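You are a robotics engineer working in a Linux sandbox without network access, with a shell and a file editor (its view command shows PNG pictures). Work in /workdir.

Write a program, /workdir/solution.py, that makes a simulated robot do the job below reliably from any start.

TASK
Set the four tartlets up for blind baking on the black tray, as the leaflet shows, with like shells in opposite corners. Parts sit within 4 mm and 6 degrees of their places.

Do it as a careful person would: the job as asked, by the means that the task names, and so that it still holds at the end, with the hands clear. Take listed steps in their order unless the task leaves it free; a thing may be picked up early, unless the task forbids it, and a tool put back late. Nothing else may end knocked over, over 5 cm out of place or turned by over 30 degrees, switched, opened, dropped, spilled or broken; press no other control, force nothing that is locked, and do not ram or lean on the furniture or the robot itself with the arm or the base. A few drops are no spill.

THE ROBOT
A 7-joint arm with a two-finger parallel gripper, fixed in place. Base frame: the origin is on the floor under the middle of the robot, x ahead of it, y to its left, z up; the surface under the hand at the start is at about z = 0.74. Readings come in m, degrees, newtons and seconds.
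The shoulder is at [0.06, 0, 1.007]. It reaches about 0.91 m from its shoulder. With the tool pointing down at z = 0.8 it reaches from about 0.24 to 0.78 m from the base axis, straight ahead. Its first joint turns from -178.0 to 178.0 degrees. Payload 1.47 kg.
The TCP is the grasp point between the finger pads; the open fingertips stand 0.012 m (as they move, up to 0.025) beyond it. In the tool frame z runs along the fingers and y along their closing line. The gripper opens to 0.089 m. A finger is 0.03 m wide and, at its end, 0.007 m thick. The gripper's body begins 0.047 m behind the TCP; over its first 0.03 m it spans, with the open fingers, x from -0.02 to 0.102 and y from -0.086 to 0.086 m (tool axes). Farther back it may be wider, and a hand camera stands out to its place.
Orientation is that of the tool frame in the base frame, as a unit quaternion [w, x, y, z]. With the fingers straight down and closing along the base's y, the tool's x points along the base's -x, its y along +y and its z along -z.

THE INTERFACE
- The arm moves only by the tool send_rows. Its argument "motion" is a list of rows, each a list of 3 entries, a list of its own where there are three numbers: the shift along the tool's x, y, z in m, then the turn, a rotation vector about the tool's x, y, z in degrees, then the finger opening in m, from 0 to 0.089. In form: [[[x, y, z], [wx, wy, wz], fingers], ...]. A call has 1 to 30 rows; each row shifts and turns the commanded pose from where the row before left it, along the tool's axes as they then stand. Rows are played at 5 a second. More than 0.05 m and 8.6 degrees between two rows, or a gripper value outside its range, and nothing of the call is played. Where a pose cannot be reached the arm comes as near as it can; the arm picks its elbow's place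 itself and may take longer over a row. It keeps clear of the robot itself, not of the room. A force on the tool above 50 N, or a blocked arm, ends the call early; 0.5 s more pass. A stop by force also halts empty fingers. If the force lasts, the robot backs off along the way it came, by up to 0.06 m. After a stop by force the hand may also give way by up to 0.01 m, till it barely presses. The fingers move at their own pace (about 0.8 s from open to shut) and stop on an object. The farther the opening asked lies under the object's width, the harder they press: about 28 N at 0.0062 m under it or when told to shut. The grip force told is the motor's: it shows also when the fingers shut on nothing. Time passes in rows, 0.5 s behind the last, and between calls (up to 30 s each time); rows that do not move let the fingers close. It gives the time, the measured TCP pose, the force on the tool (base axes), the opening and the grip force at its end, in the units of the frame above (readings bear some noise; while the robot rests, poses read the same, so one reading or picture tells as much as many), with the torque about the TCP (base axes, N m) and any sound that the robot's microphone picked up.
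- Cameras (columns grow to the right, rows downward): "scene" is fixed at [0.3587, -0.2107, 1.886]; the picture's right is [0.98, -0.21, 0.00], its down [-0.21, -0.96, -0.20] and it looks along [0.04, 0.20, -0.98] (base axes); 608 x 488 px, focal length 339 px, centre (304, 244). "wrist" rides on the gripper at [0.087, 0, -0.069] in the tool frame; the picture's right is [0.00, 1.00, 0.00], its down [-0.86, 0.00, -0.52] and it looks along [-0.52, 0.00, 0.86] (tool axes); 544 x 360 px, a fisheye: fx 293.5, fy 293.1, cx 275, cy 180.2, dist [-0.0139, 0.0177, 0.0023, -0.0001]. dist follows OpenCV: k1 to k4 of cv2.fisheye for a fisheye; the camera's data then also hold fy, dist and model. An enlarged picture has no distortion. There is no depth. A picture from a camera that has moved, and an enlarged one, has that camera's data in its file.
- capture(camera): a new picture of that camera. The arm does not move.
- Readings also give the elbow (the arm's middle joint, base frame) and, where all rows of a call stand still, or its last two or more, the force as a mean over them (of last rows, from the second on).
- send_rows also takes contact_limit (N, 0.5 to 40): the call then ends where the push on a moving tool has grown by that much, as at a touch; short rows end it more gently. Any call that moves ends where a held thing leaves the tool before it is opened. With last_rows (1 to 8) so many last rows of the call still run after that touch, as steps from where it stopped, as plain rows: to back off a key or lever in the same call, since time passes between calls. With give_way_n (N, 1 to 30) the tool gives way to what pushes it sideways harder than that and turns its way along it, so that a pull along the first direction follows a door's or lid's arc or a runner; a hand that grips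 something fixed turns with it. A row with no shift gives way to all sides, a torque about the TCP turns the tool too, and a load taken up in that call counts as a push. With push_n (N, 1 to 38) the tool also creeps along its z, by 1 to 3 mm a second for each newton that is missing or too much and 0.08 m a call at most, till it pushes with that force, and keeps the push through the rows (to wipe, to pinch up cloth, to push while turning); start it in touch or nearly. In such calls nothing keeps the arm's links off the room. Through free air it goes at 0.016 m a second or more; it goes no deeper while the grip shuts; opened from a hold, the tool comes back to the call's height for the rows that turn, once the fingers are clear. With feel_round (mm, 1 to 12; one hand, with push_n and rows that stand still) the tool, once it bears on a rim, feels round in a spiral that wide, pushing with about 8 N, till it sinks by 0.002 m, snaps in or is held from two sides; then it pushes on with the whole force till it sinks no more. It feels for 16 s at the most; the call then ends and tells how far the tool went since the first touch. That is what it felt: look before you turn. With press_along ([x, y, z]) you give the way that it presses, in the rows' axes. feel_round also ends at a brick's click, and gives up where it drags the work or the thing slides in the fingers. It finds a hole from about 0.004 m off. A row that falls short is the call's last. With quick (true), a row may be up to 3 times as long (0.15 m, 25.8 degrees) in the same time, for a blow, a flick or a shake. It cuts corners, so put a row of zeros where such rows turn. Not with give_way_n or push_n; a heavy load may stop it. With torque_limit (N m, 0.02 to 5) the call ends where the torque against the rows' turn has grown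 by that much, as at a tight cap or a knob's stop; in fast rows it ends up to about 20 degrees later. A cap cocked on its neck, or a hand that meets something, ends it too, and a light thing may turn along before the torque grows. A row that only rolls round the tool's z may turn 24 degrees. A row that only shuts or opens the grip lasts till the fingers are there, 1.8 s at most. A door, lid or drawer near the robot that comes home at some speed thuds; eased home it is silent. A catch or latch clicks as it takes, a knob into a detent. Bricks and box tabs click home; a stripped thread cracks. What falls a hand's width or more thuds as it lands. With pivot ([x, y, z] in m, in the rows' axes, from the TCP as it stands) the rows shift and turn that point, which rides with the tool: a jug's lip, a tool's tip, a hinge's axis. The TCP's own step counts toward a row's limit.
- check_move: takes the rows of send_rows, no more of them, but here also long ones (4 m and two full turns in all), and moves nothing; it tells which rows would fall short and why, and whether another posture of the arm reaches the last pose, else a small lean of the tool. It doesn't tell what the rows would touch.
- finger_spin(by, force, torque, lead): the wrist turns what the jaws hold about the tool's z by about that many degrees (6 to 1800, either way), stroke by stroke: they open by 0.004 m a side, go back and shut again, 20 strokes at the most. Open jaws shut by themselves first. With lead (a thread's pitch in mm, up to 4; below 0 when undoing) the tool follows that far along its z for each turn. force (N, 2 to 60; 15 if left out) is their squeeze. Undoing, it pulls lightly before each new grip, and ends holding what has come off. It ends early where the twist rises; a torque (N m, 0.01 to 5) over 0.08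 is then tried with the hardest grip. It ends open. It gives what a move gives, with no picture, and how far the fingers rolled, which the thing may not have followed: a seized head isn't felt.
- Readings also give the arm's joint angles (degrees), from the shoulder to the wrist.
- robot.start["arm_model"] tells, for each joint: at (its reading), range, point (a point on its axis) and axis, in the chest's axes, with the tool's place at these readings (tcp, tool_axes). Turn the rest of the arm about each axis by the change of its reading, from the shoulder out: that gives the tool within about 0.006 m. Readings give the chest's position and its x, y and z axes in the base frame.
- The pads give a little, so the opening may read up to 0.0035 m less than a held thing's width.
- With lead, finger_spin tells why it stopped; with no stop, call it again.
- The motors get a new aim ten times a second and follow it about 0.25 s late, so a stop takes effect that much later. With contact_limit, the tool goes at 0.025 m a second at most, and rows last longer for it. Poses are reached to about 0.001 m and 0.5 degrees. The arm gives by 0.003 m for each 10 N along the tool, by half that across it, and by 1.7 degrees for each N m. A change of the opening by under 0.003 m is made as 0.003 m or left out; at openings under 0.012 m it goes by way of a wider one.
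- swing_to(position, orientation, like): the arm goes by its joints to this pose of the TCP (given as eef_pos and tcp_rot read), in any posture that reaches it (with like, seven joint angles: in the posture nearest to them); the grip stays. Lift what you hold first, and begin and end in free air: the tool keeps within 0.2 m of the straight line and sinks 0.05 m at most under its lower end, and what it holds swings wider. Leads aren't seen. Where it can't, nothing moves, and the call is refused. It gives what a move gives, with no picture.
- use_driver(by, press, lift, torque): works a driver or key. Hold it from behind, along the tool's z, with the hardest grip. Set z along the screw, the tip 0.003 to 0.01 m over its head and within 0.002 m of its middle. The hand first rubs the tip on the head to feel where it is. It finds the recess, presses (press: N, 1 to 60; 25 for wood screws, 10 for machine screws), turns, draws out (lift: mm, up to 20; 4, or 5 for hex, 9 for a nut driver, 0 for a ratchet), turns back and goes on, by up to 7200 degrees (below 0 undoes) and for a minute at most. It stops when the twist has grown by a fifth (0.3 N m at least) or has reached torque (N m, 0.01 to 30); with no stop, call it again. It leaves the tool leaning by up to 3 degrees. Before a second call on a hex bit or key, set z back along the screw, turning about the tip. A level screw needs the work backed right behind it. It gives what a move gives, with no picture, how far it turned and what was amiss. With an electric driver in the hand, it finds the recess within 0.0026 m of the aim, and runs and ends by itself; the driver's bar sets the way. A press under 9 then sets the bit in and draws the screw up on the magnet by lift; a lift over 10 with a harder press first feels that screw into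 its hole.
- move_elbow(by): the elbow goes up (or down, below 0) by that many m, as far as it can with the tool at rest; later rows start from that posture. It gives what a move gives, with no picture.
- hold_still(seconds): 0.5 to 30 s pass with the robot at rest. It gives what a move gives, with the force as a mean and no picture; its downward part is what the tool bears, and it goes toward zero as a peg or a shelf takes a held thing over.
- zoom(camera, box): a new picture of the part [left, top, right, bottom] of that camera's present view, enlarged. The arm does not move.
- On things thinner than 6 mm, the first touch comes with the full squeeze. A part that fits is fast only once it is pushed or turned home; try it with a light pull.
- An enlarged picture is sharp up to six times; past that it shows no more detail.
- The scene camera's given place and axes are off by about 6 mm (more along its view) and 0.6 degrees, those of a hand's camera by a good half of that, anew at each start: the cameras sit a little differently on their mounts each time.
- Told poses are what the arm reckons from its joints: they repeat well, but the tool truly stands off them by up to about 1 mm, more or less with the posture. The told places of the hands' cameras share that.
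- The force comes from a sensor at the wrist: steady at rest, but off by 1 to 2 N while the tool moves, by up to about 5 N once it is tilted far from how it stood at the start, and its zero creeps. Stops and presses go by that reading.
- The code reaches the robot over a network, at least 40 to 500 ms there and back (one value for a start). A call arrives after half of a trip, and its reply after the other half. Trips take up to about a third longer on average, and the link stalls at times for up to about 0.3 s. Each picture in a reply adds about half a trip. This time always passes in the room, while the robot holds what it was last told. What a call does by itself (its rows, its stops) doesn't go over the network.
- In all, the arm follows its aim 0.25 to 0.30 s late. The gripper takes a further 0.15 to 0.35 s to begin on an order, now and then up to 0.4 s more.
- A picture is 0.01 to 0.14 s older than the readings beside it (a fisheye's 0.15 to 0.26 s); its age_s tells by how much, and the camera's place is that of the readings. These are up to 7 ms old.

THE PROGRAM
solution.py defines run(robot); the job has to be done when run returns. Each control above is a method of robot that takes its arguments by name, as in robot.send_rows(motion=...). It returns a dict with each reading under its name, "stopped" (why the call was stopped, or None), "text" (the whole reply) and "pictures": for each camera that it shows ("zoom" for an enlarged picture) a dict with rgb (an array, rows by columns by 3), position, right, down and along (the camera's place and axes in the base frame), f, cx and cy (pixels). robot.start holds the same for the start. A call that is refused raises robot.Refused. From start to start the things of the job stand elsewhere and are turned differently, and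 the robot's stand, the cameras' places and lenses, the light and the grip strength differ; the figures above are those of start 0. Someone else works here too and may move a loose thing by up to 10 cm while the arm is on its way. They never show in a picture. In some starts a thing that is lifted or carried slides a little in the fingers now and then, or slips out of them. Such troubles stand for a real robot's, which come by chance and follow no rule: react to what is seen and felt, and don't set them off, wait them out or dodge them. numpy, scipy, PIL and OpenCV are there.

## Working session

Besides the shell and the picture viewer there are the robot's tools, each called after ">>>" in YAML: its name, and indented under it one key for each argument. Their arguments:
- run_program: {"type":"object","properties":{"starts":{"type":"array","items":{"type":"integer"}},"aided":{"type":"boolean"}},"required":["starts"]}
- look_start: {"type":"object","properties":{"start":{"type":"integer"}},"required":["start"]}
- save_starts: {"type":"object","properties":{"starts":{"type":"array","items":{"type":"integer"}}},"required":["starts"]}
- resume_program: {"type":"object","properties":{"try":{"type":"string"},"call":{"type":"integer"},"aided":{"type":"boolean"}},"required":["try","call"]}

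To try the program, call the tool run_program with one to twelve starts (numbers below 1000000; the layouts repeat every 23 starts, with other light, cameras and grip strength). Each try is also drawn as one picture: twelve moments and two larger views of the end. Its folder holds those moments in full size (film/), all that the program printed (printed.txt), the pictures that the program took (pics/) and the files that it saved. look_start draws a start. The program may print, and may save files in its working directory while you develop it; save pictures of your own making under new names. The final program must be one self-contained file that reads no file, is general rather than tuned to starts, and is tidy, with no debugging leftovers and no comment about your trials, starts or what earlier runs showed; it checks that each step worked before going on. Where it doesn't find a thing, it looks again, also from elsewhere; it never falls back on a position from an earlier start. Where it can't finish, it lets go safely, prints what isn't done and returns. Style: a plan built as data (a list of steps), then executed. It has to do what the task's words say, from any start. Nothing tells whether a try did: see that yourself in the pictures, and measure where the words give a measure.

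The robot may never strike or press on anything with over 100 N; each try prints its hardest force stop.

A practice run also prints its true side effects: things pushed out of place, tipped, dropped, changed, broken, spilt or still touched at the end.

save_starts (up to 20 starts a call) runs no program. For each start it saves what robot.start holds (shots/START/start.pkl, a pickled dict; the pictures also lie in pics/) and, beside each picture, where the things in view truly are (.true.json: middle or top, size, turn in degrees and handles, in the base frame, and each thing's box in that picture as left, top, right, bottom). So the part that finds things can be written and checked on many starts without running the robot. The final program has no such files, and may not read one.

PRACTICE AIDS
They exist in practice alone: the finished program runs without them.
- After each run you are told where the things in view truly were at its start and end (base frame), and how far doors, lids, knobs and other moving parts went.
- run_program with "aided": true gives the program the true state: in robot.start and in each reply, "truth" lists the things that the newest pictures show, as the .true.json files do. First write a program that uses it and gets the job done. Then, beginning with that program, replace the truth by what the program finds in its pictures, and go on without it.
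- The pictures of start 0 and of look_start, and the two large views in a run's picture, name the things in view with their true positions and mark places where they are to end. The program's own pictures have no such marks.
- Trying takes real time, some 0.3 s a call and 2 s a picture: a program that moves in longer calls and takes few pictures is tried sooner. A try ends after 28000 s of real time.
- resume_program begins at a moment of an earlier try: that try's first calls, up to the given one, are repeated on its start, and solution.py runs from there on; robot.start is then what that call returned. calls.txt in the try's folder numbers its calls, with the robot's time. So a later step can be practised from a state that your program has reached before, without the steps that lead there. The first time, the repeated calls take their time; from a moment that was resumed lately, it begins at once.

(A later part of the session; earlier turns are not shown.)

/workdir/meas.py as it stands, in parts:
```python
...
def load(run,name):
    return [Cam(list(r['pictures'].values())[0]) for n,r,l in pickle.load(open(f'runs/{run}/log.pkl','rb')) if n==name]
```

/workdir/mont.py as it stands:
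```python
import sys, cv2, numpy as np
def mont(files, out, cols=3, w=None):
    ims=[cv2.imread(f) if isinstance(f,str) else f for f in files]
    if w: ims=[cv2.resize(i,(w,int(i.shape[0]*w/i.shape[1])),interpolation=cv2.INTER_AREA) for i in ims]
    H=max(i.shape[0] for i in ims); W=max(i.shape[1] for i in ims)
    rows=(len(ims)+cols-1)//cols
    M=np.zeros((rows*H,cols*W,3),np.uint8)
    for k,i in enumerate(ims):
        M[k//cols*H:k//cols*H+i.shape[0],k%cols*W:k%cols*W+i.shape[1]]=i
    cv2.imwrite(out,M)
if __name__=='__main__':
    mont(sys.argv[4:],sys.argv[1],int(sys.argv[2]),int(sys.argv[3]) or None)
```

>>> run_program:
  starts: [23,24,25,26,27,28,29,30,31,32,33,34]
  aided: true

```text
start 23: the program ran to its end; ended at 18 s after 16 calls; force stops 0; side effects: none; picture: runs/006_start23/film.png
truly, at the start (base frame, m): baking tray middle [0.599, 0.057, 0.749], turned -86.0 degrees; tin frame middle [0.664, 0.392, 0.76], turned -160.0 degrees; fluted tin middle [0.427, 0.19, 0.749], turned -101.0 degrees; fluted tin middle [0.452, 0.306, 0.749], turned -19.0 degrees; fluted tin middle [0.46, 0.526, 0.749], turned -111.0 degrees; fluted tin middle [0.427, 0.093, 0.749], turned -97.0 degrees; loose bottom middle [0.456, -0.043, 0.755], turned -89.0 degrees; loose bottom middle [0.457, -0.119, 0.755], turned -89.0 degrees; loose bottom middle [0.457, -0.195, 0.755], turned -89.0 degrees; loose bottom middle [0.458, -0.271, 0.755], turned -89.0 degrees; plain tartlet shell middle [0.594, -0.157, 0.749], turned -87.0 degrees; cocoa tartlet shell middle [0.559, -0.34, 0.749], turned -88.0 degrees; cocoa tartlet shell middle [0.555, -0.456, 0.749], turned -133.0 degrees; plain tartlet shell middle [0.45, -0.369, 0.749], turned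 80.0 degrees; pie weight middle [0.746, -0.06, 0.757], turned -103.0 degrees; pie weight middle [0.535, -0.252, 0.757], turned -86.0 degrees
truly, at the end (base frame, m): baking tray middle [0.599, 0.057, 0.749], turned -86.0 degrees; tin frame middle [0.664, 0.392, 0.76], turned -160.0 degrees; fluted tin middle [0.427, 0.19, 0.749], turned -101.0 degrees; fluted tin middle [0.452, 0.306, 0.749], turned -19.0 degrees; fluted tin middle [0.46, 0.526, 0.749], turned -111.0 degrees; fluted tin middle [0.427, 0.093, 0.749], turned -97.0 degrees; loose bottom middle [0.456, -0.043, 0.755], turned -89.0 degrees; loose bottom middle [0.457, -0.119, 0.755], turned -89.0 degrees; loose bottom middle [0.457, -0.195, 0.755], turned -89.0 degrees; loose bottom middle [0.458, -0.271, 0.755], turned -89.0 degrees; plain tartlet shell middle [0.594, -0.157, 0.749], turned -87.0 degrees; cocoa tartlet shell middle [0.559, -0.34, 0.749], turned -88.0 degrees; cocoa tartlet shell middle [0.555, -0.456, 0.749], turned -133.0 degrees; plain tartlet shell middle [0.45, -0.369, 0.749], turned 80.0 degrees; pie weight middle [0.746, -0.06, 0.757], turned -103.0 degrees; pie weight middle [0.535, -0.252, 0.757], turned -86.0 degrees
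[-43.3, -20.7, -1.5, 126.8, -1.1, 38.9, 0.7]

start 24: the program ran to its end; ended at 24 s after 16 calls; force stops 0; side effects: none; picture: runs/006_start24/film.png
truly, at the start (base frame, m): baking tray middle [0.571, 0.082, 0.749], turned -90.0 degrees; tin frame middle [0.62, 0.368, 0.76], turned 146.0 degrees; fluted tin middle [0.394, 0.364, 0.749], turned 133.0 degrees; fluted tin middle [0.409, 0.237, 0.749], turned -50.0 degrees; fluted tin middle [0.405, 0.525, 0.749], turned 142.0 degrees; fluted tin middle [0.419, 0.111, 0.749], turned 150.0 degrees; loose bottom middle [0.373, -0.115, 0.755], turned -79.0 degrees; loose bottom middle [0.388, -0.19, 0.755], turned -79.0 degrees; loose bottom middle [0.402, -0.265, 0.755], turned -79.0 degrees; loose bottom middle [0.416, -0.339, 0.755], turned -79.0 degrees; plain tartlet shell middle [0.397, 0.008, 0.749], turned 143.0 degrees; cocoa tartlet shell middle [0.521, -0.188, 0.749], turned 171.0 degrees; cocoa tartlet shell middle [0.496, -0.314, 0.749], turned -99.0 degrees; plain tartlet shell middle [0.633, -0.251, 0.749], turned 85.0 degrees; pie weight middle [0.477, -0.098, 0.757], turned 78.0 degrees; pie weight middle [0.621, -0.135, 0.757], turned 35.0 degrees
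truly, at the end (base frame, m): baking tray middle [0.571, 0.082, 0.749], turned -90.0 degrees; tin frame middle [0.62, 0.368, 0.76], turned 146.0 degrees; fluted tin middle [0.394, 0.364, 0.749], turned 133.0 degrees; fluted tin middle [0.409, 0.237, 0.749], turned -50.0 degrees; fluted tin middle [0.405, 0.525, 0.749], turned 142.0 degrees; fluted tin middle [0.419, 0.111, 0.749], turned 150.0 degrees; loose bottom middle [0.373, -0.115, 0.755], turned -79.0 degrees; loose bottom middle [0.388, -0.19, 0.755], turned -79.0 degrees; loose bottom middle [0.402, -0.265, 0.755], turned -79.0 degrees; loose bottom middle [0.416, -0.339, 0.755], turned -79.0 degrees; plain tartlet shell middle [0.397, 0.008, 0.749], turned 143.0 degrees; cocoa tartlet shell middle [0.521, -0.188, 0.749], turned 171.0 degrees; cocoa tartlet shell middle [0.496, -0.314, 0.749], turned -99.0 degrees; plain tartlet shell middle [0.633, -0.251, 0.749], turned 85.0 degrees; pie weight middle [0.477, -0.098, 0.757], turned 78.0 degrees; pie weight middle [0.621, -0.135, 0.757], turned 35.0 degrees
[-43.4, -20.8, -1.4, 127.1, -1.2, 38.5, 1.0]

start 25: the program ran to its end; ended at 19 s after 16 calls; force stops 0; side effects: none; picture: runs/006_start25/film.png
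truly, at the start (base frame, m): baking tray middle [0.426, 0.327, 0.749], turned 133.0 degrees; tin frame middle [0.246, 0.549, 0.76], turned -23.0 degrees; fluted tin middle [0.08, 0.464, 0.749], turned -43.0 degrees; fluted tin middle [0.142, 0.388, 0.749], turned 40.0 degrees; fluted tin middle [0.019, 0.613, 0.749], turned -95.0 degrees; fluted tin middle [0.247, 0.295, 0.749], turned -58.0 degrees; loose bottom middle [0.453, 0.117, 0.755], turned -52.0 degrees; loose bottom middle [0.499, 0.057, 0.755], turned -52.0 degrees; loose bottom middle [0.546, -0.003, 0.755], turned -52.0 degrees; loose bottom middle [0.592, -0.063, 0.755], turned -52.0 degrees; plain tartlet shell middle [0.352, 0.192, 0.749], turned -24.0 degrees; cocoa tartlet shell middle [0.815, 0.062, 0.749], turned 82.0 degrees; cocoa tartlet shell middle [0.611, 0.066, 0.749], turned -145.0 degrees; plain tartlet shell middle [0.57, 0.195, 0.749], turned 167.0 degrees; pie weight middle [0.647, 0.282, 0.757], turned -5.0 degrees; pie weight middle [0.704, 0.222, 0.757], turned 122.0 degrees
truly, at the end (base frame, m): baking tray middle [0.426, 0.327, 0.749], turned 133.0 degrees; tin frame middle [0.246, 0.549, 0.76], turned -23.0 degrees; fluted tin middle [0.08, 0.464, 0.749], turned -43.0 degrees; fluted tin middle [0.142, 0.388, 0.749], turned 40.0 degrees; fluted tin middle [0.019, 0.613, 0.749], turned -95.0 degrees; fluted tin middle [0.247, 0.295, 0.749], turned -58.0 degrees; loose bottom middle [0.453, 0.117, 0.755], turned -52.0 degrees; loose bottom middle [0.499, 0.057, 0.755], turned -52.0 degrees; loose bottom middle [0.546, -0.003, 0.755], turned -52.0 degrees; loose bottom middle [0.592, -0.063, 0.755], turned -52.0 degrees; plain tartlet shell middle [0.352, 0.192, 0.749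], turned -24.0 degrees; cocoa tartlet shell middle [0.815, 0.062, 0.749], turned 82.0 degrees; cocoa tartlet shell middle [0.611, 0.066, 0.749], turned -145.0 degrees; plain tartlet shell middle [0.57, 0.195, 0.749], turned 167.0 degrees; pie weight middle [0.647, 0.282, 0.757], turned -5.0 degrees; pie weight middle [0.704, 0.222, 0.757], turned 122.0 degrees
[-43.3, -20.8, -1.5, 127.0, -0.8, 38.6, 0.5]

start 26: the program ran to its end; ended at 25 s after 16 calls; force stops 0; side effects: none; picture: runs/006_start26/film.png
truly, at the start (base frame, m): baking tray middle [0.602, 0.243, 0.749], turned 89.0 degrees; tin frame middle [0.597, 0.492, 0.76], turned -79.0 degrees; fluted tin middle [0.426, 0.511, 0.749], turned 132.0 degrees; fluted tin middle [0.391, 0.264, 0.749], turned -111.0 degrees; fluted tin middle [0.427, 0.647, 0.749], turned -33.0 degrees; fluted tin middle [0.433, 0.398, 0.749], turned 90.0 degrees; loose bottom middle [0.398, 0.16, 0.755], turned -94.0 degrees; loose bottom middle [0.393, 0.085, 0.755], turned -94.0 degrees; loose bottom middle [0.388, 0.009, 0.755], turned -94.0 degrees; loose bottom middle [0.382, -0.067, 0.755], turned -94.0 degrees; plain tartlet shell middle [0.461, -0.016, 0.749], turned -15.0 degrees; cocoa tartlet shell middle [0.579, -0.083, 0.749], turned 96.0 degrees; cocoa tartlet shell middle [0.396, -0.209, 0.749], turned 4.0 degrees; plain tartlet shell middle [0.703, -0.09, 0.749], turned 63.0 degrees; pie weight middle [0.473, 0.146, 0.757], turned 0.0 degrees; pie weight middle [0.631, 0.022, 0.757], turned 5.0 degrees
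truly, at the end (base frame, m): baking tray middle [0.602, 0.243, 0.749], turned 89.0 degrees; tin frame middle [0.597, 0.492, 0.76], turned -79.0 degrees; fluted tin middle [0.426, 0.511, 0.749], turned 132.0 degrees; fluted tin middle [0.391, 0.264, 0.749], turned -111.0 degrees; fluted tin middle [0.427, 0.647, 0.749], turned -33.0 degrees; fluted tin middle [0.433, 0.398, 0.749], turned 90.0 degrees; loose bottom middle [0.398, 0.16, 0.755], turned -94.0 degrees; loose bottom middle [0.393, 0.085, 0.755], turned -94.0 degrees; loose bottom middle [0.388, 0.009, 0.755], turned -94.0 degrees; loose bottom middle [0.382, -0.067, 0.755], turned -94.0 degrees; plain tartlet shell middle [0.461, -0.016, 0.749], turned -15.0 degrees; cocoa tartlet shell middle [0.579, -0.083, 0.749], turned 96.0 degrees; cocoa tartlet shell middle [0.396, -0.209, 0.749], turned 4.0 degrees; plain tartlet shell middle [0.703, -0.09, 0.749], turned 63.0 degrees; pie weight middle [0.473, 0.146, 0.757], turned 0.0 degrees; pie weight middle [0.631, 0.022, 0.757], turned 5.0 degrees
[-45.2, -20.7, 0.3, 127.0, 0.0, 38.8, 0.3]

start 27: the program ran to its end; ended at 19 s after 16 calls; force stops 0; side effects: none; picture: runs/006_start27/film.png
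truly, at the start (base frame, m): baking tray middle [0.55, -0.059, 0.749], turned 80.0 degrees; tin frame middle [0.604, 0.282, 0.76], turned 85.0 degrees; fluted tin middle [0.627, 0.107, 0.749], turned 87.0 degrees; fluted tin middle [0.415, 0.247, 0.749], turned -112.0 degrees; fluted tin middle [0.414, 0.481, 0.749], turned -90.0 degrees; fluted tin middle [0.45, 0.134, 0.749], turned -124.0 degrees; loose bottom middle [0.4, -0.169, 0.755], turned -93.0 degrees; loose bottom middle [0.396, -0.245, 0.755], turned -93.0 degrees; loose bottom middle [0.392, -0.321, 0.755], turned -93.0 degrees; loose bottom middle [0.389, -0.397, 0.755], turned -93.0 degrees; plain tartlet shell middle [0.667, -0.44, 0.749], turned 93.0 degrees; cocoa tartlet shell middle [0.55, -0.239, 0.749], turned -84.0 degrees; cocoa tartlet shell middle [0.617, -0.517, 0.749], turned -90.0 degrees; plain tartlet shell middle [0.57, -0.404, 0.749], turned 83.0 degrees; pie weight middle [0.375, -0.07, 0.757], turned -57.0 degrees; pie weight middle [0.69, -0.239, 0.757], turned -8.0 degrees
truly, at the end (base frame, m): baking tray middle [0.55, -0.059, 0.749], turned 80.0 degrees; tin frame middle [0.604, 0.282, 0.76], turned 85.0 degrees; fluted tin middle [0.627, 0.107, 0.749], turned 87.0 degrees; fluted tin middle [0.415, 0.247, 0.749], turned -112.0 degrees; fluted tin middle [0.414, 0.481, 0.749], turned -90.0 degrees; fluted tin middle [0.45, 0.134, 0.749], turned -124.0 degrees; loose bottom middle [0.4, -0.169, 0.755], turned -93.0 degrees; loose bottom middle [0.396, -0.245, 0.755], turned -93.0 degrees; loose bottom middle [0.392, -0.321, 0.755], turned -93.0 degrees; loose bottom middle [0.389, -0.397, 0.755], turned -93.0 degrees; plain tartlet shell middle [0.667, -0.44, 0.749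], turned 93.0 degrees; cocoa tartlet shell middle [0.55, -0.239, 0.749], turned -84.0 degrees; cocoa tartlet shell middle [0.617, -0.517, 0.749], turned -90.0 degrees; plain tartlet shell middle [0.57, -0.404, 0.749], turned 83.0 degrees; pie weight middle [0.375, -0.07, 0.757], turned -57.0 degrees; pie weight middle [0.69, -0.239, 0.757], turned -8.0 degrees
[-43.3, -20.7, -1.5, 126.9, -1.0, 38.8, 0.9]

start 28: the program ran to its end; ended at 18 s after 16 calls; force stops 0; side effects: none; picture: runs/006_start28/film.png
truly, at the start (base frame, m): baking tray middle [0.622, 0.193, 0.749], turned -74.0 degrees; tin frame middle [0.642, 0.424, 0.76], turned 178.0 degrees; fluted tin middle [0.444, 0.157, 0.749], turned 161.0 degrees; fluted tin middle [0.579, 0.595, 0.749], turned 98.0 degrees; fluted tin middle [0.446, 0.529, 0.749], turned -115.0 degrees; fluted tin middle [0.454, 0.382, 0.749], turned -146.0 degrees; loose bottom middle [0.435, 0.046, 0.755], turned -88.0 degrees; loose bottom middle [0.437, -0.03, 0.755], turned -88.0 degrees; loose bottom middle [0.44, -0.106, 0.755], turned -88.0 degrees; loose bottom middle [0.442, -0.182, 0.755], turned -88.0 degrees; plain tartlet shell middle [0.552, -0.007, 0.749], turned -14.0 degrees; cocoa tartlet shell middle [0.647, -0.031, 0.749], turned 160.0 degrees; cocoa tartlet shell middle [0.641, -0.358, 0.749], turned -130.0 degrees; plain tartlet shell middle [0.783, -0.088, 0.749], turned 94.0 degrees; pie weight middle [0.562, -0.174, 0.757], turned -146.0 degrees; pie weight middle [0.551, -0.095, 0.757], turned -142.0 degrees
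truly, at the end (base frame, m): baking tray middle [0.622, 0.193, 0.749], turned -74.0 degrees; tin frame middle [0.642, 0.424, 0.76], turned 178.0 degrees; fluted tin middle [0.444, 0.157, 0.749], turned 161.0 degrees; fluted tin middle [0.579, 0.595, 0.749], turned 98.0 degrees; fluted tin middle [0.446, 0.529, 0.749], turned -115.0 degrees; fluted tin middle [0.454, 0.382, 0.749], turned -146.0 degrees; loose bottom middle [0.435, 0.046, 0.755], turned -88.0 degrees; loose bottom middle [0.437, -0.03, 0.755], turned -88.0 degrees; loose bottom middle [0.44, -0.106, 0.755], turned -88.0 degrees; loose bottom middle [0.442, -0.182, 0.755], turned -88.0 degrees; plain tartlet shell middle [0.552, -0.007, 0.749], turned -14.0 degrees; cocoa tartlet shell middle [0.647, -0.031, 0.749], turned 160.0 degrees; cocoa tartlet shell middle [0.641, -0.358, 0.749], turned -130.0 degrees; plain tartlet shell middle [0.783, -0.088, 0.749], turned 94.0 degrees; pie weight middle [0.562, -0.174, 0.757], turned -146.0 degrees; pie weight middle [0.551, -0.095, 0.757], turned -142.0 degrees
[-44.0, -20.6, -0.9, 126.8, -0.5, 38.9, 0.4]

start 29: the program ran to its end; ended at 20 s after 16 calls; force stops 0; side effects: none; picture: runs/006_start29/film.png
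truly, at the start (base frame, m): baking tray middle [0.466, 0.498, 0.749], turned -34.0 degrees; tin frame middle [0.251, 0.672, 0.76], turned -47.0 degrees; fluted tin middle [-0.031, 0.732, 0.749], turned 59.0 degrees; fluted tin middle [0.176, 0.547, 0.749], turned 153.0 degrees; fluted tin middle [0.152, 0.809, 0.749], turned -46.0 degrees; fluted tin middle [0.361, 0.362, 0.749], turned -27.0 degrees; loose bottom middle [0.414, 0.261, 0.755], turned -46.0 degrees; loose bottom middle [0.467, 0.207, 0.755], turned -46.0 degrees; loose bottom middle [0.52, 0.152, 0.755], turned -46.0 degrees; loose bottom middle [0.573, 0.098, 0.755], turned -46.0 degrees; plain tartlet shell middle [0.258, 0.459, 0.749], turned 42.0 degrees; cocoa tartlet shell middle [0.842, 0.365, 0.749], turned 63.0 degrees; cocoa tartlet shell middle [0.682, 0.016, 0.749], turned 141.0 degrees; plain tartlet shell middle [0.583, 0.197, 0.749], turned 104.0 degrees; pie weight middle [0.69, 0.361, 0.757], turned 165.0 degrees; pie weight middle [0.615, 0.299, 0.757], turned 137.0 degrees
truly, at the end (base frame, m): baking tray middle [0.466, 0.498, 0.749], turned -34.0 degrees; tin frame middle [0.251, 0.672, 0.76], turned -47.0 degrees; fluted tin middle [-0.031, 0.732, 0.749], turned 59.0 degrees; fluted tin middle [0.176, 0.547, 0.749], turned 153.0 degrees; fluted tin middle [0.152, 0.809, 0.749], turned -46.0 degrees; fluted tin middle [0.361, 0.362, 0.749], turned -27.0 degrees; loose bottom middle [0.414, 0.261, 0.755], turned -46.0 degrees; loose bottom middle [0.467, 0.207, 0.755], turned -46.0 degrees; loose bottom middle [0.52, 0.152, 0.755], turned -46.0 degrees; loose bottom middle [0.573, 0.098, 0.755], turned -46.0 degrees; plain tartlet shell middle [0.258, 0.459, 0.749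], turned 42.0 degrees; cocoa tartlet shell middle [0.842, 0.365, 0.749], turned 63.0 degrees; cocoa tartlet shell middle [0.682, 0.016, 0.749], turned 141.0 degrees; plain tartlet shell middle [0.583, 0.197, 0.749], turned 104.0 degrees; pie weight middle [0.69, 0.361, 0.757], turned 165.0 degrees; pie weight middle [0.615, 0.299, 0.757], turned 137.0 degrees
[-43.3, -20.7, -1.4, 126.8, -1.4, 38.9, 1.0]

start 30: the program ran to its end; ended at 26 s after 16 calls; force stops 0; side effects: none; picture: runs/006_start30/film.png
truly, at the start (base frame, m): baking tray middle [0.419, 0.462, 0.749], turned -36.0 degrees; tin frame middle [0.176, 0.691, 0.76], turned 30.0 degrees; fluted tin middle [0.164, 0.474, 0.749], turned 134.0 degrees; fluted tin middle [0.274, 0.368, 0.749], turned -88.0 degrees; fluted tin middle [0.081, 0.542, 0.749], turned 67.0 degrees; fluted tin middle [0.336, 0.621, 0.749], turned -126.0 degrees; loose bottom middle [0.419, 0.177, 0.755], turned -30.0 degrees; loose bottom middle [0.485, 0.139, 0.755], turned -30.0 degrees; loose bottom middle [0.551, 0.1, 0.755], turned -30.0 degrees; loose bottom middle [0.616, 0.062, 0.755], turned -30.0 degrees; plain tartlet shell middle [0.705, 0.254, 0.749], turned 47.0 degrees; cocoa tartlet shell middle [0.35, 0.258, 0.749], turned -78.0 degrees; cocoa tartlet shell middle [0.568, 0.217, 0.749], turned 164.0 degrees; plain tartlet shell middle [0.493, 0.292, 0.749], turned -170.0 degrees; pie weight middle [0.656, 0.325, 0.757], turned 111.0 degrees; pie weight middle [0.692, 0.132, 0.757], turned 26.0 degrees
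truly, at the end (base frame, m): baking tray middle [0.419, 0.462, 0.749], turned -36.0 degrees; tin frame middle [0.176, 0.691, 0.76], turned 30.0 degrees; fluted tin middle [0.164, 0.474, 0.749], turned 134.0 degrees; fluted tin middle [0.274, 0.368, 0.749], turned -88.0 degrees; fluted tin middle [0.081, 0.542, 0.749], turned 67.0 degrees; fluted tin middle [0.336, 0.621, 0.749], turned -126.0 degrees; loose bottom middle [0.419, 0.177, 0.755], turned -30.0 degrees; loose bottom middle [0.485, 0.139, 0.755], turned -30.0 degrees; loose bottom middle [0.551, 0.1, 0.755], turned -30.0 degrees; loose bottom middle [0.616, 0.062, 0.755], turned -30.0 degrees; plain tartlet shell middle [0.705, 0.254, 0.749], turned 47.0 degrees; cocoa tartlet shell middle [0.35, 0.258, 0.749], turned -78.0 degrees; cocoa tartlet shell middle [0.568, 0.217, 0.749], turned 164.0 degrees; plain tartlet shell middle [0.493, 0.292, 0.749], turned -170.0 degrees; pie weight middle [0.656, 0.325, 0.757], turned 111.0 degrees; pie weight middle [0.692, 0.132, 0.757], turned 26.0 degrees
[-43.4, -20.6, -1.3, 126.8, -0.8, 39.0, 0.6]

start 31: the program ran to its end; ended at 21 s after 16 calls; force stops 0; side effects: none; picture: runs/006_start31/film.png
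truly, at the start (base frame, m): baking tray middle [0.414, 0.355, 0.749], turned -44.0 degrees; tin frame middle [0.332, 0.586, 0.76], turned -42.0 degrees; fluted tin middle [0.169, 0.515, 0.749], turned -61.0 degrees; fluted tin middle [0.134, 0.401, 0.749], turned -54.0 degrees; fluted tin middle [0.04, 0.492, 0.749], turned 73.0 degrees; fluted tin middle [0.081, 0.708, 0.749], turned 125.0 degrees; loose bottom middle [0.452, 0.137, 0.755], turned -46.0 degrees; loose bottom middle [0.504, 0.082, 0.755], turned -46.0 degrees; loose bottom middle [0.556, 0.027, 0.755], turned -46.0 degrees; loose bottom middle [0.609, -0.028, 0.755], turned -46.0 degrees; plain tartlet shell middle [0.594, 0.301, 0.749], turned 41.0 degrees; cocoa tartlet shell middle [0.767, -0.062, 0.749], turned -52.0 degrees; cocoa tartlet shell middle [0.672, 0.25, 0.749], turned 27.0 degrees; plain tartlet shell middle [0.576, 0.142, 0.749], turned -55.0 degrees; pie weight middle [0.521, 0.204, 0.757], turned 80.0 degrees; pie weight middle [0.706, 0.038, 0.757], turned 23.0 degrees
truly, at the end (base frame, m): baking tray middle [0.414, 0.355, 0.749], turned -44.0 degrees; tin frame middle [0.332, 0.586, 0.76], turned -42.0 degrees; fluted tin middle [0.169, 0.515, 0.749], turned -61.0 degrees; fluted tin middle [0.134, 0.401, 0.749], turned -54.0 degrees; fluted tin middle [0.04, 0.492, 0.749], turned 73.0 degrees; fluted tin middle [0.081, 0.708, 0.749], turned 125.0 degrees; loose bottom middle [0.452, 0.137, 0.755], turned -46.0 degrees; loose bottom middle [0.504, 0.082, 0.755], turned -46.0 degrees; loose bottom middle [0.556, 0.027, 0.755], turned -46.0 degrees; loose bottom middle [0.609, -0.028, 0.755], turned -46.0 degrees; plain tartlet shell middle [0.594, 0.301, 0.749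], turned 41.0 degrees; cocoa tartlet shell middle [0.767, -0.062, 0.749], turned -52.0 degrees; cocoa tartlet shell middle [0.672, 0.25, 0.749], turned 27.0 degrees; plain tartlet shell middle [0.576, 0.142, 0.749], turned -55.0 degrees; pie weight middle [0.521, 0.204, 0.757], turned 80.0 degrees; pie weight middle [0.706, 0.038, 0.757], turned 23.0 degrees
[-43.7, -20.7, -1.1, 127.0, -1.0, 38.7, 0.7]

start 32: the program ran to its end; ended at 22 s after 16 calls; force stops 0; side effects: none; picture: runs/006_start32/film.png
truly, at the start (base frame, m): baking tray middle [0.433, 0.412, 0.749], turned -44.0 degrees; tin frame middle [0.258, 0.648, 0.76], turned 118.0 degrees; fluted tin middle [0.129, 0.54, 0.749], turned -145.0 degrees; fluted tin middle [0.18, 0.464, 0.749], turned -150.0 degrees; fluted tin middle [0.03, 0.629, 0.749], turned 129.0 degrees; fluted tin middle [0.306, 0.318, 0.749], turned -30.0 degrees; loose bottom middle [0.447, 0.164, 0.755], turned -44.0 degrees; loose bottom middle [0.502, 0.111, 0.755], turned -44.0 degrees; loose bottom middle [0.556, 0.058, 0.755], turned -44.0 degrees; loose bottom middle [0.611, 0.005, 0.755], turned -44.0 degrees; plain tartlet shell middle [0.65, 0.327, 0.749], turned 96.0 degrees; cocoa tartlet shell middle [0.715, 0.008, 0.749], turned 6.0 degrees; cocoa tartlet shell middle [0.7, 0.202, 0.749], turned -59.0 degrees; plain tartlet shell middle [0.526, 0.277, 0.749], turned -155.0 degrees; pie weight middle [0.849, 0.134, 0.757], turned -56.0 degrees; pie weight middle [0.404, 0.255, 0.757], turned 45.0 degrees
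truly, at the end (base frame, m): baking tray middle [0.433, 0.412, 0.749], turned -44.0 degrees; tin frame middle [0.258, 0.648, 0.76], turned 118.0 degrees; fluted tin middle [0.129, 0.54, 0.749], turned -145.0 degrees; fluted tin middle [0.18, 0.464, 0.749], turned -150.0 degrees; fluted tin middle [0.03, 0.629, 0.749], turned 129.0 degrees; fluted tin middle [0.306, 0.318, 0.749], turned -30.0 degrees; loose bottom middle [0.447, 0.164, 0.755], turned -44.0 degrees; loose bottom middle [0.502, 0.111, 0.755], turned -44.0 degrees; loose bottom middle [0.556, 0.058, 0.755], turned -44.0 degrees; loose bottom middle [0.611, 0.005, 0.755], turned -44.0 degrees; plain tartlet shell middle [0.65, 0.327, 0.749], turned 96.0 degrees; cocoa tartlet shell middle [0.715, 0.008, 0.749], turned 6.0 degrees; cocoa tartlet shell middle [0.7, 0.202, 0.749], turned -59.0 degrees; plain tartlet shell middle [0.526, 0.277, 0.749], turned -155.0 degrees; pie weight middle [0.849, 0.134, 0.757], turned -56.0 degrees; pie weight middle [0.404, 0.255, 0.757], turned 45.0 degrees
[-43.1, -20.8, -1.7, 126.9, -1.1, 38.8, 0.9]

start 33: the program ran to its end; ended at 17 s after 16 calls; force stops 0; side effects: none; picture: runs/006_start33/film.png
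truly, at the start (base frame, m): baking tray middle [0.33, 0.527, 0.749], turned -137.0 degrees; tin frame middle [0.143, 0.65, 0.76], turned -45.0 degrees; fluted tin middle [-0.024, 0.732, 0.749], turned -125.0 degrees; fluted tin middle [0.22, 0.398, 0.749], turned 63.0 degrees; fluted tin middle [0.04, 0.516, 0.749], turned 73.0 degrees; fluted tin middle [0.357, 0.348, 0.749], turned -179.0 degrees; loose bottom middle [0.367, 0.224, 0.755], turned -37.0 degrees; loose bottom middle [0.428, 0.179, 0.755], turned -37.0 degrees; loose bottom middle [0.489, 0.133, 0.755], turned -37.0 degrees; loose bottom middle [0.55, 0.088, 0.755], turned -37.0 degrees; plain tartlet shell middle [0.517, 0.454, 0.749], turned 137.0 degrees; cocoa tartlet shell middle [0.587, 0.337, 0.749], turned 28.0 degrees; cocoa tartlet shell middle [0.593, 0.161, 0.749], turned 107.0 degrees; plain tartlet shell middle [0.489, 0.353, 0.749], turned 132.0 degrees; pie weight middle [0.433, 0.424, 0.757], turned 31.0 degrees; pie weight middle [0.652, 0.381, 0.757], turned -9.0 degrees
truly, at the end (base frame, m): baking tray middle [0.33, 0.527, 0.749], turned -137.0 degrees; tin frame middle [0.143, 0.65, 0.76], turned -45.0 degrees; fluted tin middle [-0.024, 0.732, 0.749], turned -125.0 degrees; fluted tin middle [0.22, 0.398, 0.749], turned 63.0 degrees; fluted tin middle [0.04, 0.516, 0.749], turned 73.0 degrees; fluted tin middle [0.357, 0.348, 0.749], turned -179.0 degrees; loose bottom middle [0.367, 0.224, 0.755], turned -37.0 degrees; loose bottom middle [0.428, 0.179, 0.755], turned -37.0 degrees; loose bottom middle [0.489, 0.133, 0.755], turned -37.0 degrees; loose bottom middle [0.55, 0.088, 0.755], turned -37.0 degrees; plain tartlet shell middle [0.517, 0.454, 0.749], turned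 137.0 degrees; cocoa tartlet shell middle [0.587, 0.337, 0.749], turned 28.0 degrees; cocoa tartlet shell middle [0.593, 0.161, 0.749], turned 107.0 degrees; plain tartlet shell middle [0.489, 0.353, 0.749], turned 132.0 degrees; pie weight middle [0.433, 0.424, 0.757], turned 31.0 degrees; pie weight middle [0.652, 0.381, 0.757], turned -9.0 degrees
[-43.3, -20.8, -1.5, 127.1, -0.9, 38.6, 0.6]

start 34: the program ran to its end; ended at 22 s after 16 calls; force stops 0; side effects: none; picture: runs/006_start34/film.png
truly, at the start (base frame, m): baking tray middle [0.388, 0.477, 0.749], turned -53.0 degrees; tin frame middle [0.218, 0.662, 0.76], turned -48.0 degrees; fluted tin middle [0.062, 0.588, 0.749], turned 98.0 degrees; fluted tin middle [0.145, 0.477, 0.749], turned -82.0 degrees; fluted tin middle [-0.007, 0.662, 0.749], turned -135.0 degrees; fluted tin middle [0.231, 0.387, 0.749], turned 168.0 degrees; loose bottom middle [0.397, 0.214, 0.755], turned -47.0 degrees; loose bottom middle [0.449, 0.158, 0.755], turned -47.0 degrees; loose bottom middle [0.501, 0.103, 0.755], turned -47.0 degrees; loose bottom middle [0.552, 0.047, 0.755], turned -47.0 degrees; plain tartlet shell middle [0.617, 0.27, 0.749], turned -127.0 degrees; cocoa tartlet shell middle [0.462, 0.282, 0.749], turned -90.0 degrees; cocoa tartlet shell middle [0.691, 0.098, 0.749], turned 16.0 degrees; plain tartlet shell middle [0.585, 0.166, 0.749], turned -9.0 degrees; pie weight middle [0.628, 0.395, 0.757], turned 68.0 degrees; pie weight middle [0.642, 0.017, 0.757], turned -133.0 degrees
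truly, at the end (base frame, m): baking tray middle [0.388, 0.477, 0.749], turned -53.0 degrees; tin frame middle [0.218, 0.662, 0.76], turned -48.0 degrees; fluted tin middle [0.062, 0.588, 0.749], turned 98.0 degrees; fluted tin middle [0.145, 0.477, 0.749], turned -82.0 degrees; fluted tin middle [-0.007, 0.662, 0.749], turned -135.0 degrees; fluted tin middle [0.231, 0.387, 0.749], turned 168.0 degrees; loose bottom middle [0.397, 0.214, 0.755], turned -47.0 degrees; loose bottom middle [0.449, 0.158, 0.755], turned -47.0 degrees; loose bottom middle [0.501, 0.103, 0.755], turned -47.0 degrees; loose bottom middle [0.552, 0.047, 0.755], turned -47.0 degrees; plain tartlet shell middle [0.617, 0.27, 0.749], turned -127.0 degrees; cocoa tartlet shell middle [0.462, 0.282, 0.749], turned -90.0 degrees; cocoa tartlet shell middle [0.691, 0.098, 0.749], turned 16.0 degrees; plain tartlet shell middle [0.585, 0.166, 0.749], turned -9.0 degrees; pie weight middle [0.628, 0.395, 0.757], turned 68.0 degrees; pie weight middle [0.642, 0.017, 0.757], turned -133.0 degrees
[-43.3, -20.6, -1.5, 126.8, -1.0, 38.8, 0.7]
```

```bash
cd /workdir
python3 mont.py tmp/a.png 4 450 runs/006_start23/pics/00[48]_wrist.png runs/006_start23/pics/01*_wrist.png runs/006_start29/pics/01*_wrist.png runs/006_start27/pics/004_wrist.png runs/006_start27/pics/008_wrist.png runs/006_start32/pics/012_wrist.png; ls runs/006_start23/pics | tr '\n' ' '
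```

```text
000_scene.json 000_scene.png 000_wrist.json 000_wrist.png 003_wrist.json 003_wrist.png 007_wrist.json 007_wrist.png 010_wrist.json 010_wrist.png 014_wrist.json 014_wrist.png 017_wrist.json 017_wrist.png 018_scene.json 018_scene.png [ WARN:0@0.009] global loadsave.cpp:275 findDecoder imread_('runs/006_start23/pics/00[48]_wrist.png'): can't open/read file: check file path/integrity
[ WARN:0@0.046] global loadsave.cpp:275 findDecoder imread_('runs/006_start27/pics/004_wrist.png'): can't open/read file: check file path/integrity
[ WARN:0@0.046] global loadsave.cpp:275 findDecoder imread_('runs/006_start27/pics/008_wrist.png'): can't open/read file: check file path/integrity
[ WARN:0@0.046] global loadsave.cpp:275 findDecoder imread_('runs/006_start32/pics/012_wrist.png'): can't open/read file: check file path/integrity
Traceback (most recent call last):
  File "/workdir/mont.py", line 12, in <module>
    mont(sys.argv[4:],sys.argv[1],int(sys.argv[2]),int(sys.argv[3]) or None)
    ~~~~^^^^^^^^^^^^^^^^^^^^^^^^^^^^^^^^^^^^^^^^^^^^^^^^^^^^^^^^^^^^^^^^^^^^
  File "/workdir/mont.py", line 4, in mont
    if w: ims=[cv2.resize(i,(w,int(i.shape[0]*w/i.shape[1])),interpolation=cv2.INTER_AREA) for i in ims]
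                                   ^^^^^^^
AttributeError: 'NoneType' object has no attribute 'shape'
```

View /workdir/tmp/a.png

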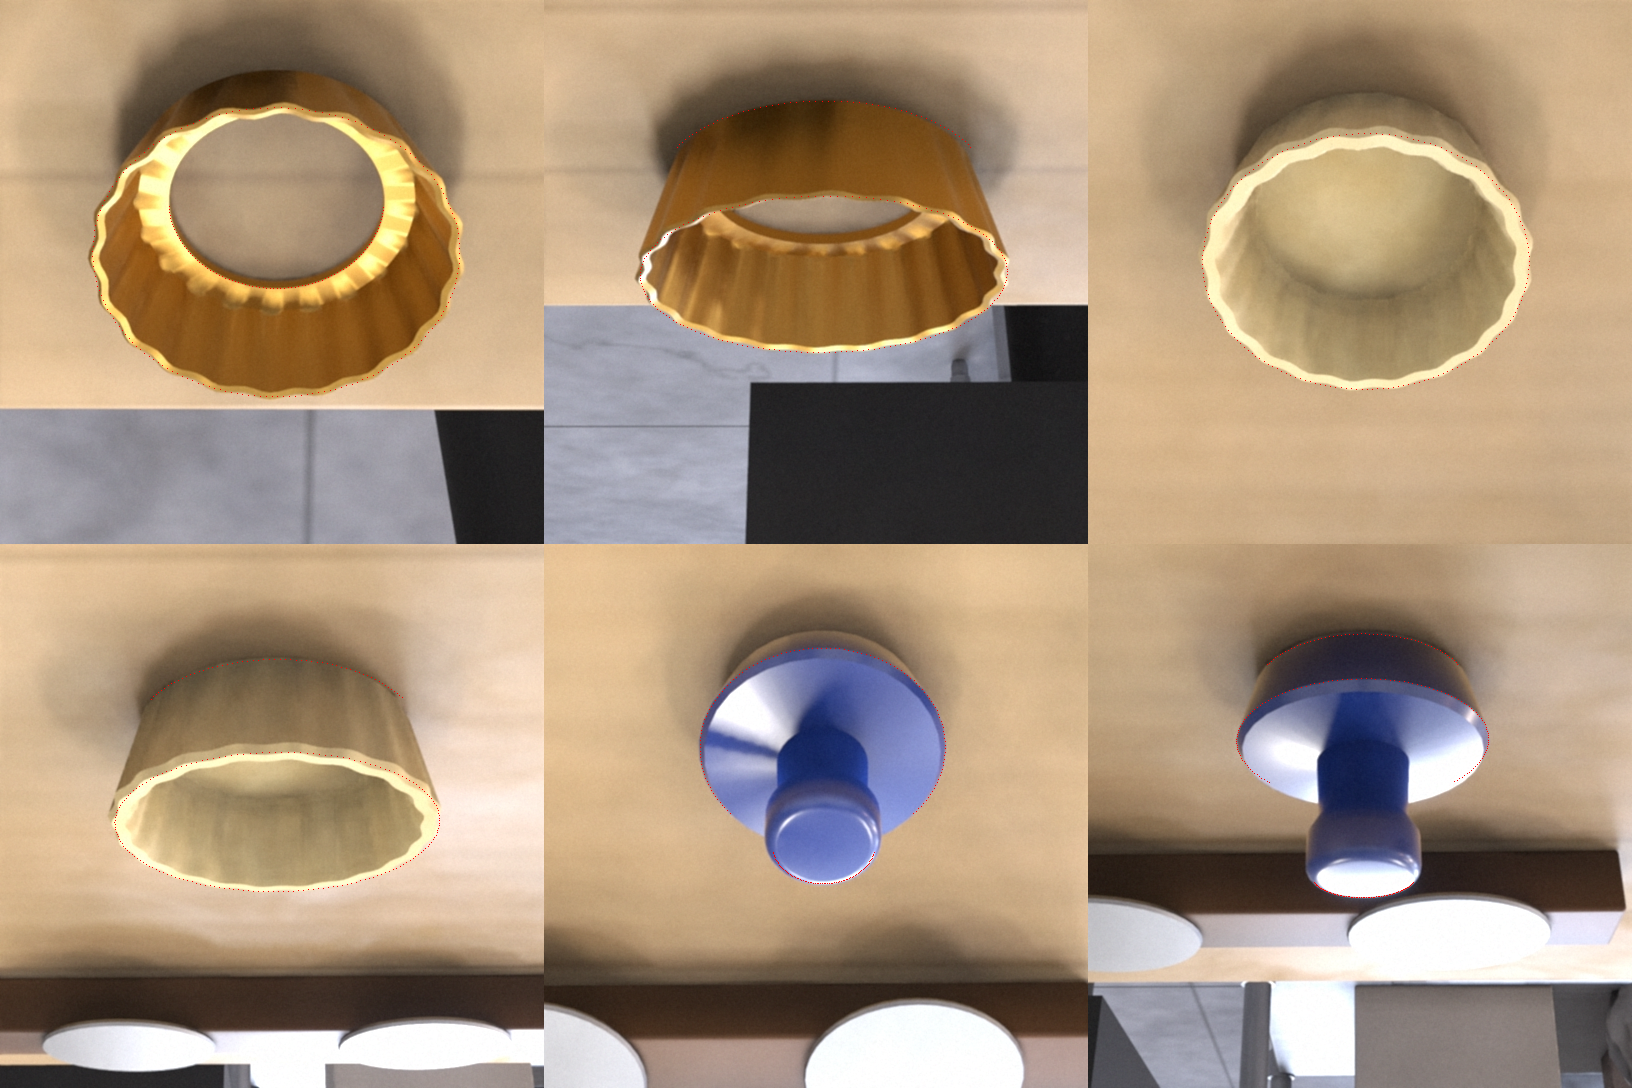

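```bash
cd /workdir; cat > c1.py <<'EOF'
import numpy as np, cv2, pickle, json
from mont import mont
def proj(p,P):
    v=(P-p['position'])@np.array([p['right'],p['down'],p['along']]).T
    if p.get('model')=='fisheye':
        r=np.hypot(v[...,0],v[...,1]); th=np.arctan2(r,v[...,2]); k=p['dist']; t2=th*th
        s=th*(1+t2*(k[0]+t2*(k[1]+t2*(k[2]+t2*k[3]))))/np.maximum(r,1e-9)
    else: s=1/v[...,2]
    return np.stack([p['f']*v[...,0]*s+p['cx']-.5,p.get('fy',p['f'])*v[...,1]*s+p['cy']-.5],-1).astype(np.float32)
def pics(s,n): return [list(r['pictures'].values())[0] for m,r,l in pickle.load(open(f'runs/006_start{s}/log.pkl','rb')) if m==n]
if __name__=='__main__':
  out=[]
  for s,k in ((23,1),(29,2),(27,2)):
    p=pics(s,'w')[k]; c=p['position']
    X,Y=np.meshgrid(c[0]+np.arange(-.4,.45,.002),c[1]+np.arange(.45,-.45,-.002))
    u=proj(p,np.stack([X,Y,X*0+.753],-1)); im=cv2.remap(p['rgb'],u[...,0],u[...,1],cv2.INTER_LINEAR)
    L=np.log(cv2.GaussianBlur(im.astype(np.float32),(0,0),.8)+8); a=L[...,0]-L[...,1]; b=L[...,1]-L[...,2]
    w=(a>.1)&(b>.2); a0,b0=np.median(a[w]),np.median(b[w]); print(a0,b0)
    g=lambda x:cv2.cvtColor(np.clip(x,0,255).astype(np.uint8),cv2.COLOR_GRAY2BGR)
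    out+=[im[...,::-1],g(128+(a-a0)*600),g(128+(b-b0)*200),g(128+(a-b*a0/b0)*600)]
  mont(out,'tmp/a.png',4)
EOF
python3 c1.py
```

```text
0.23598242 0.32069874
0.14628267 0.24923515
0.17291737 0.23059702
```

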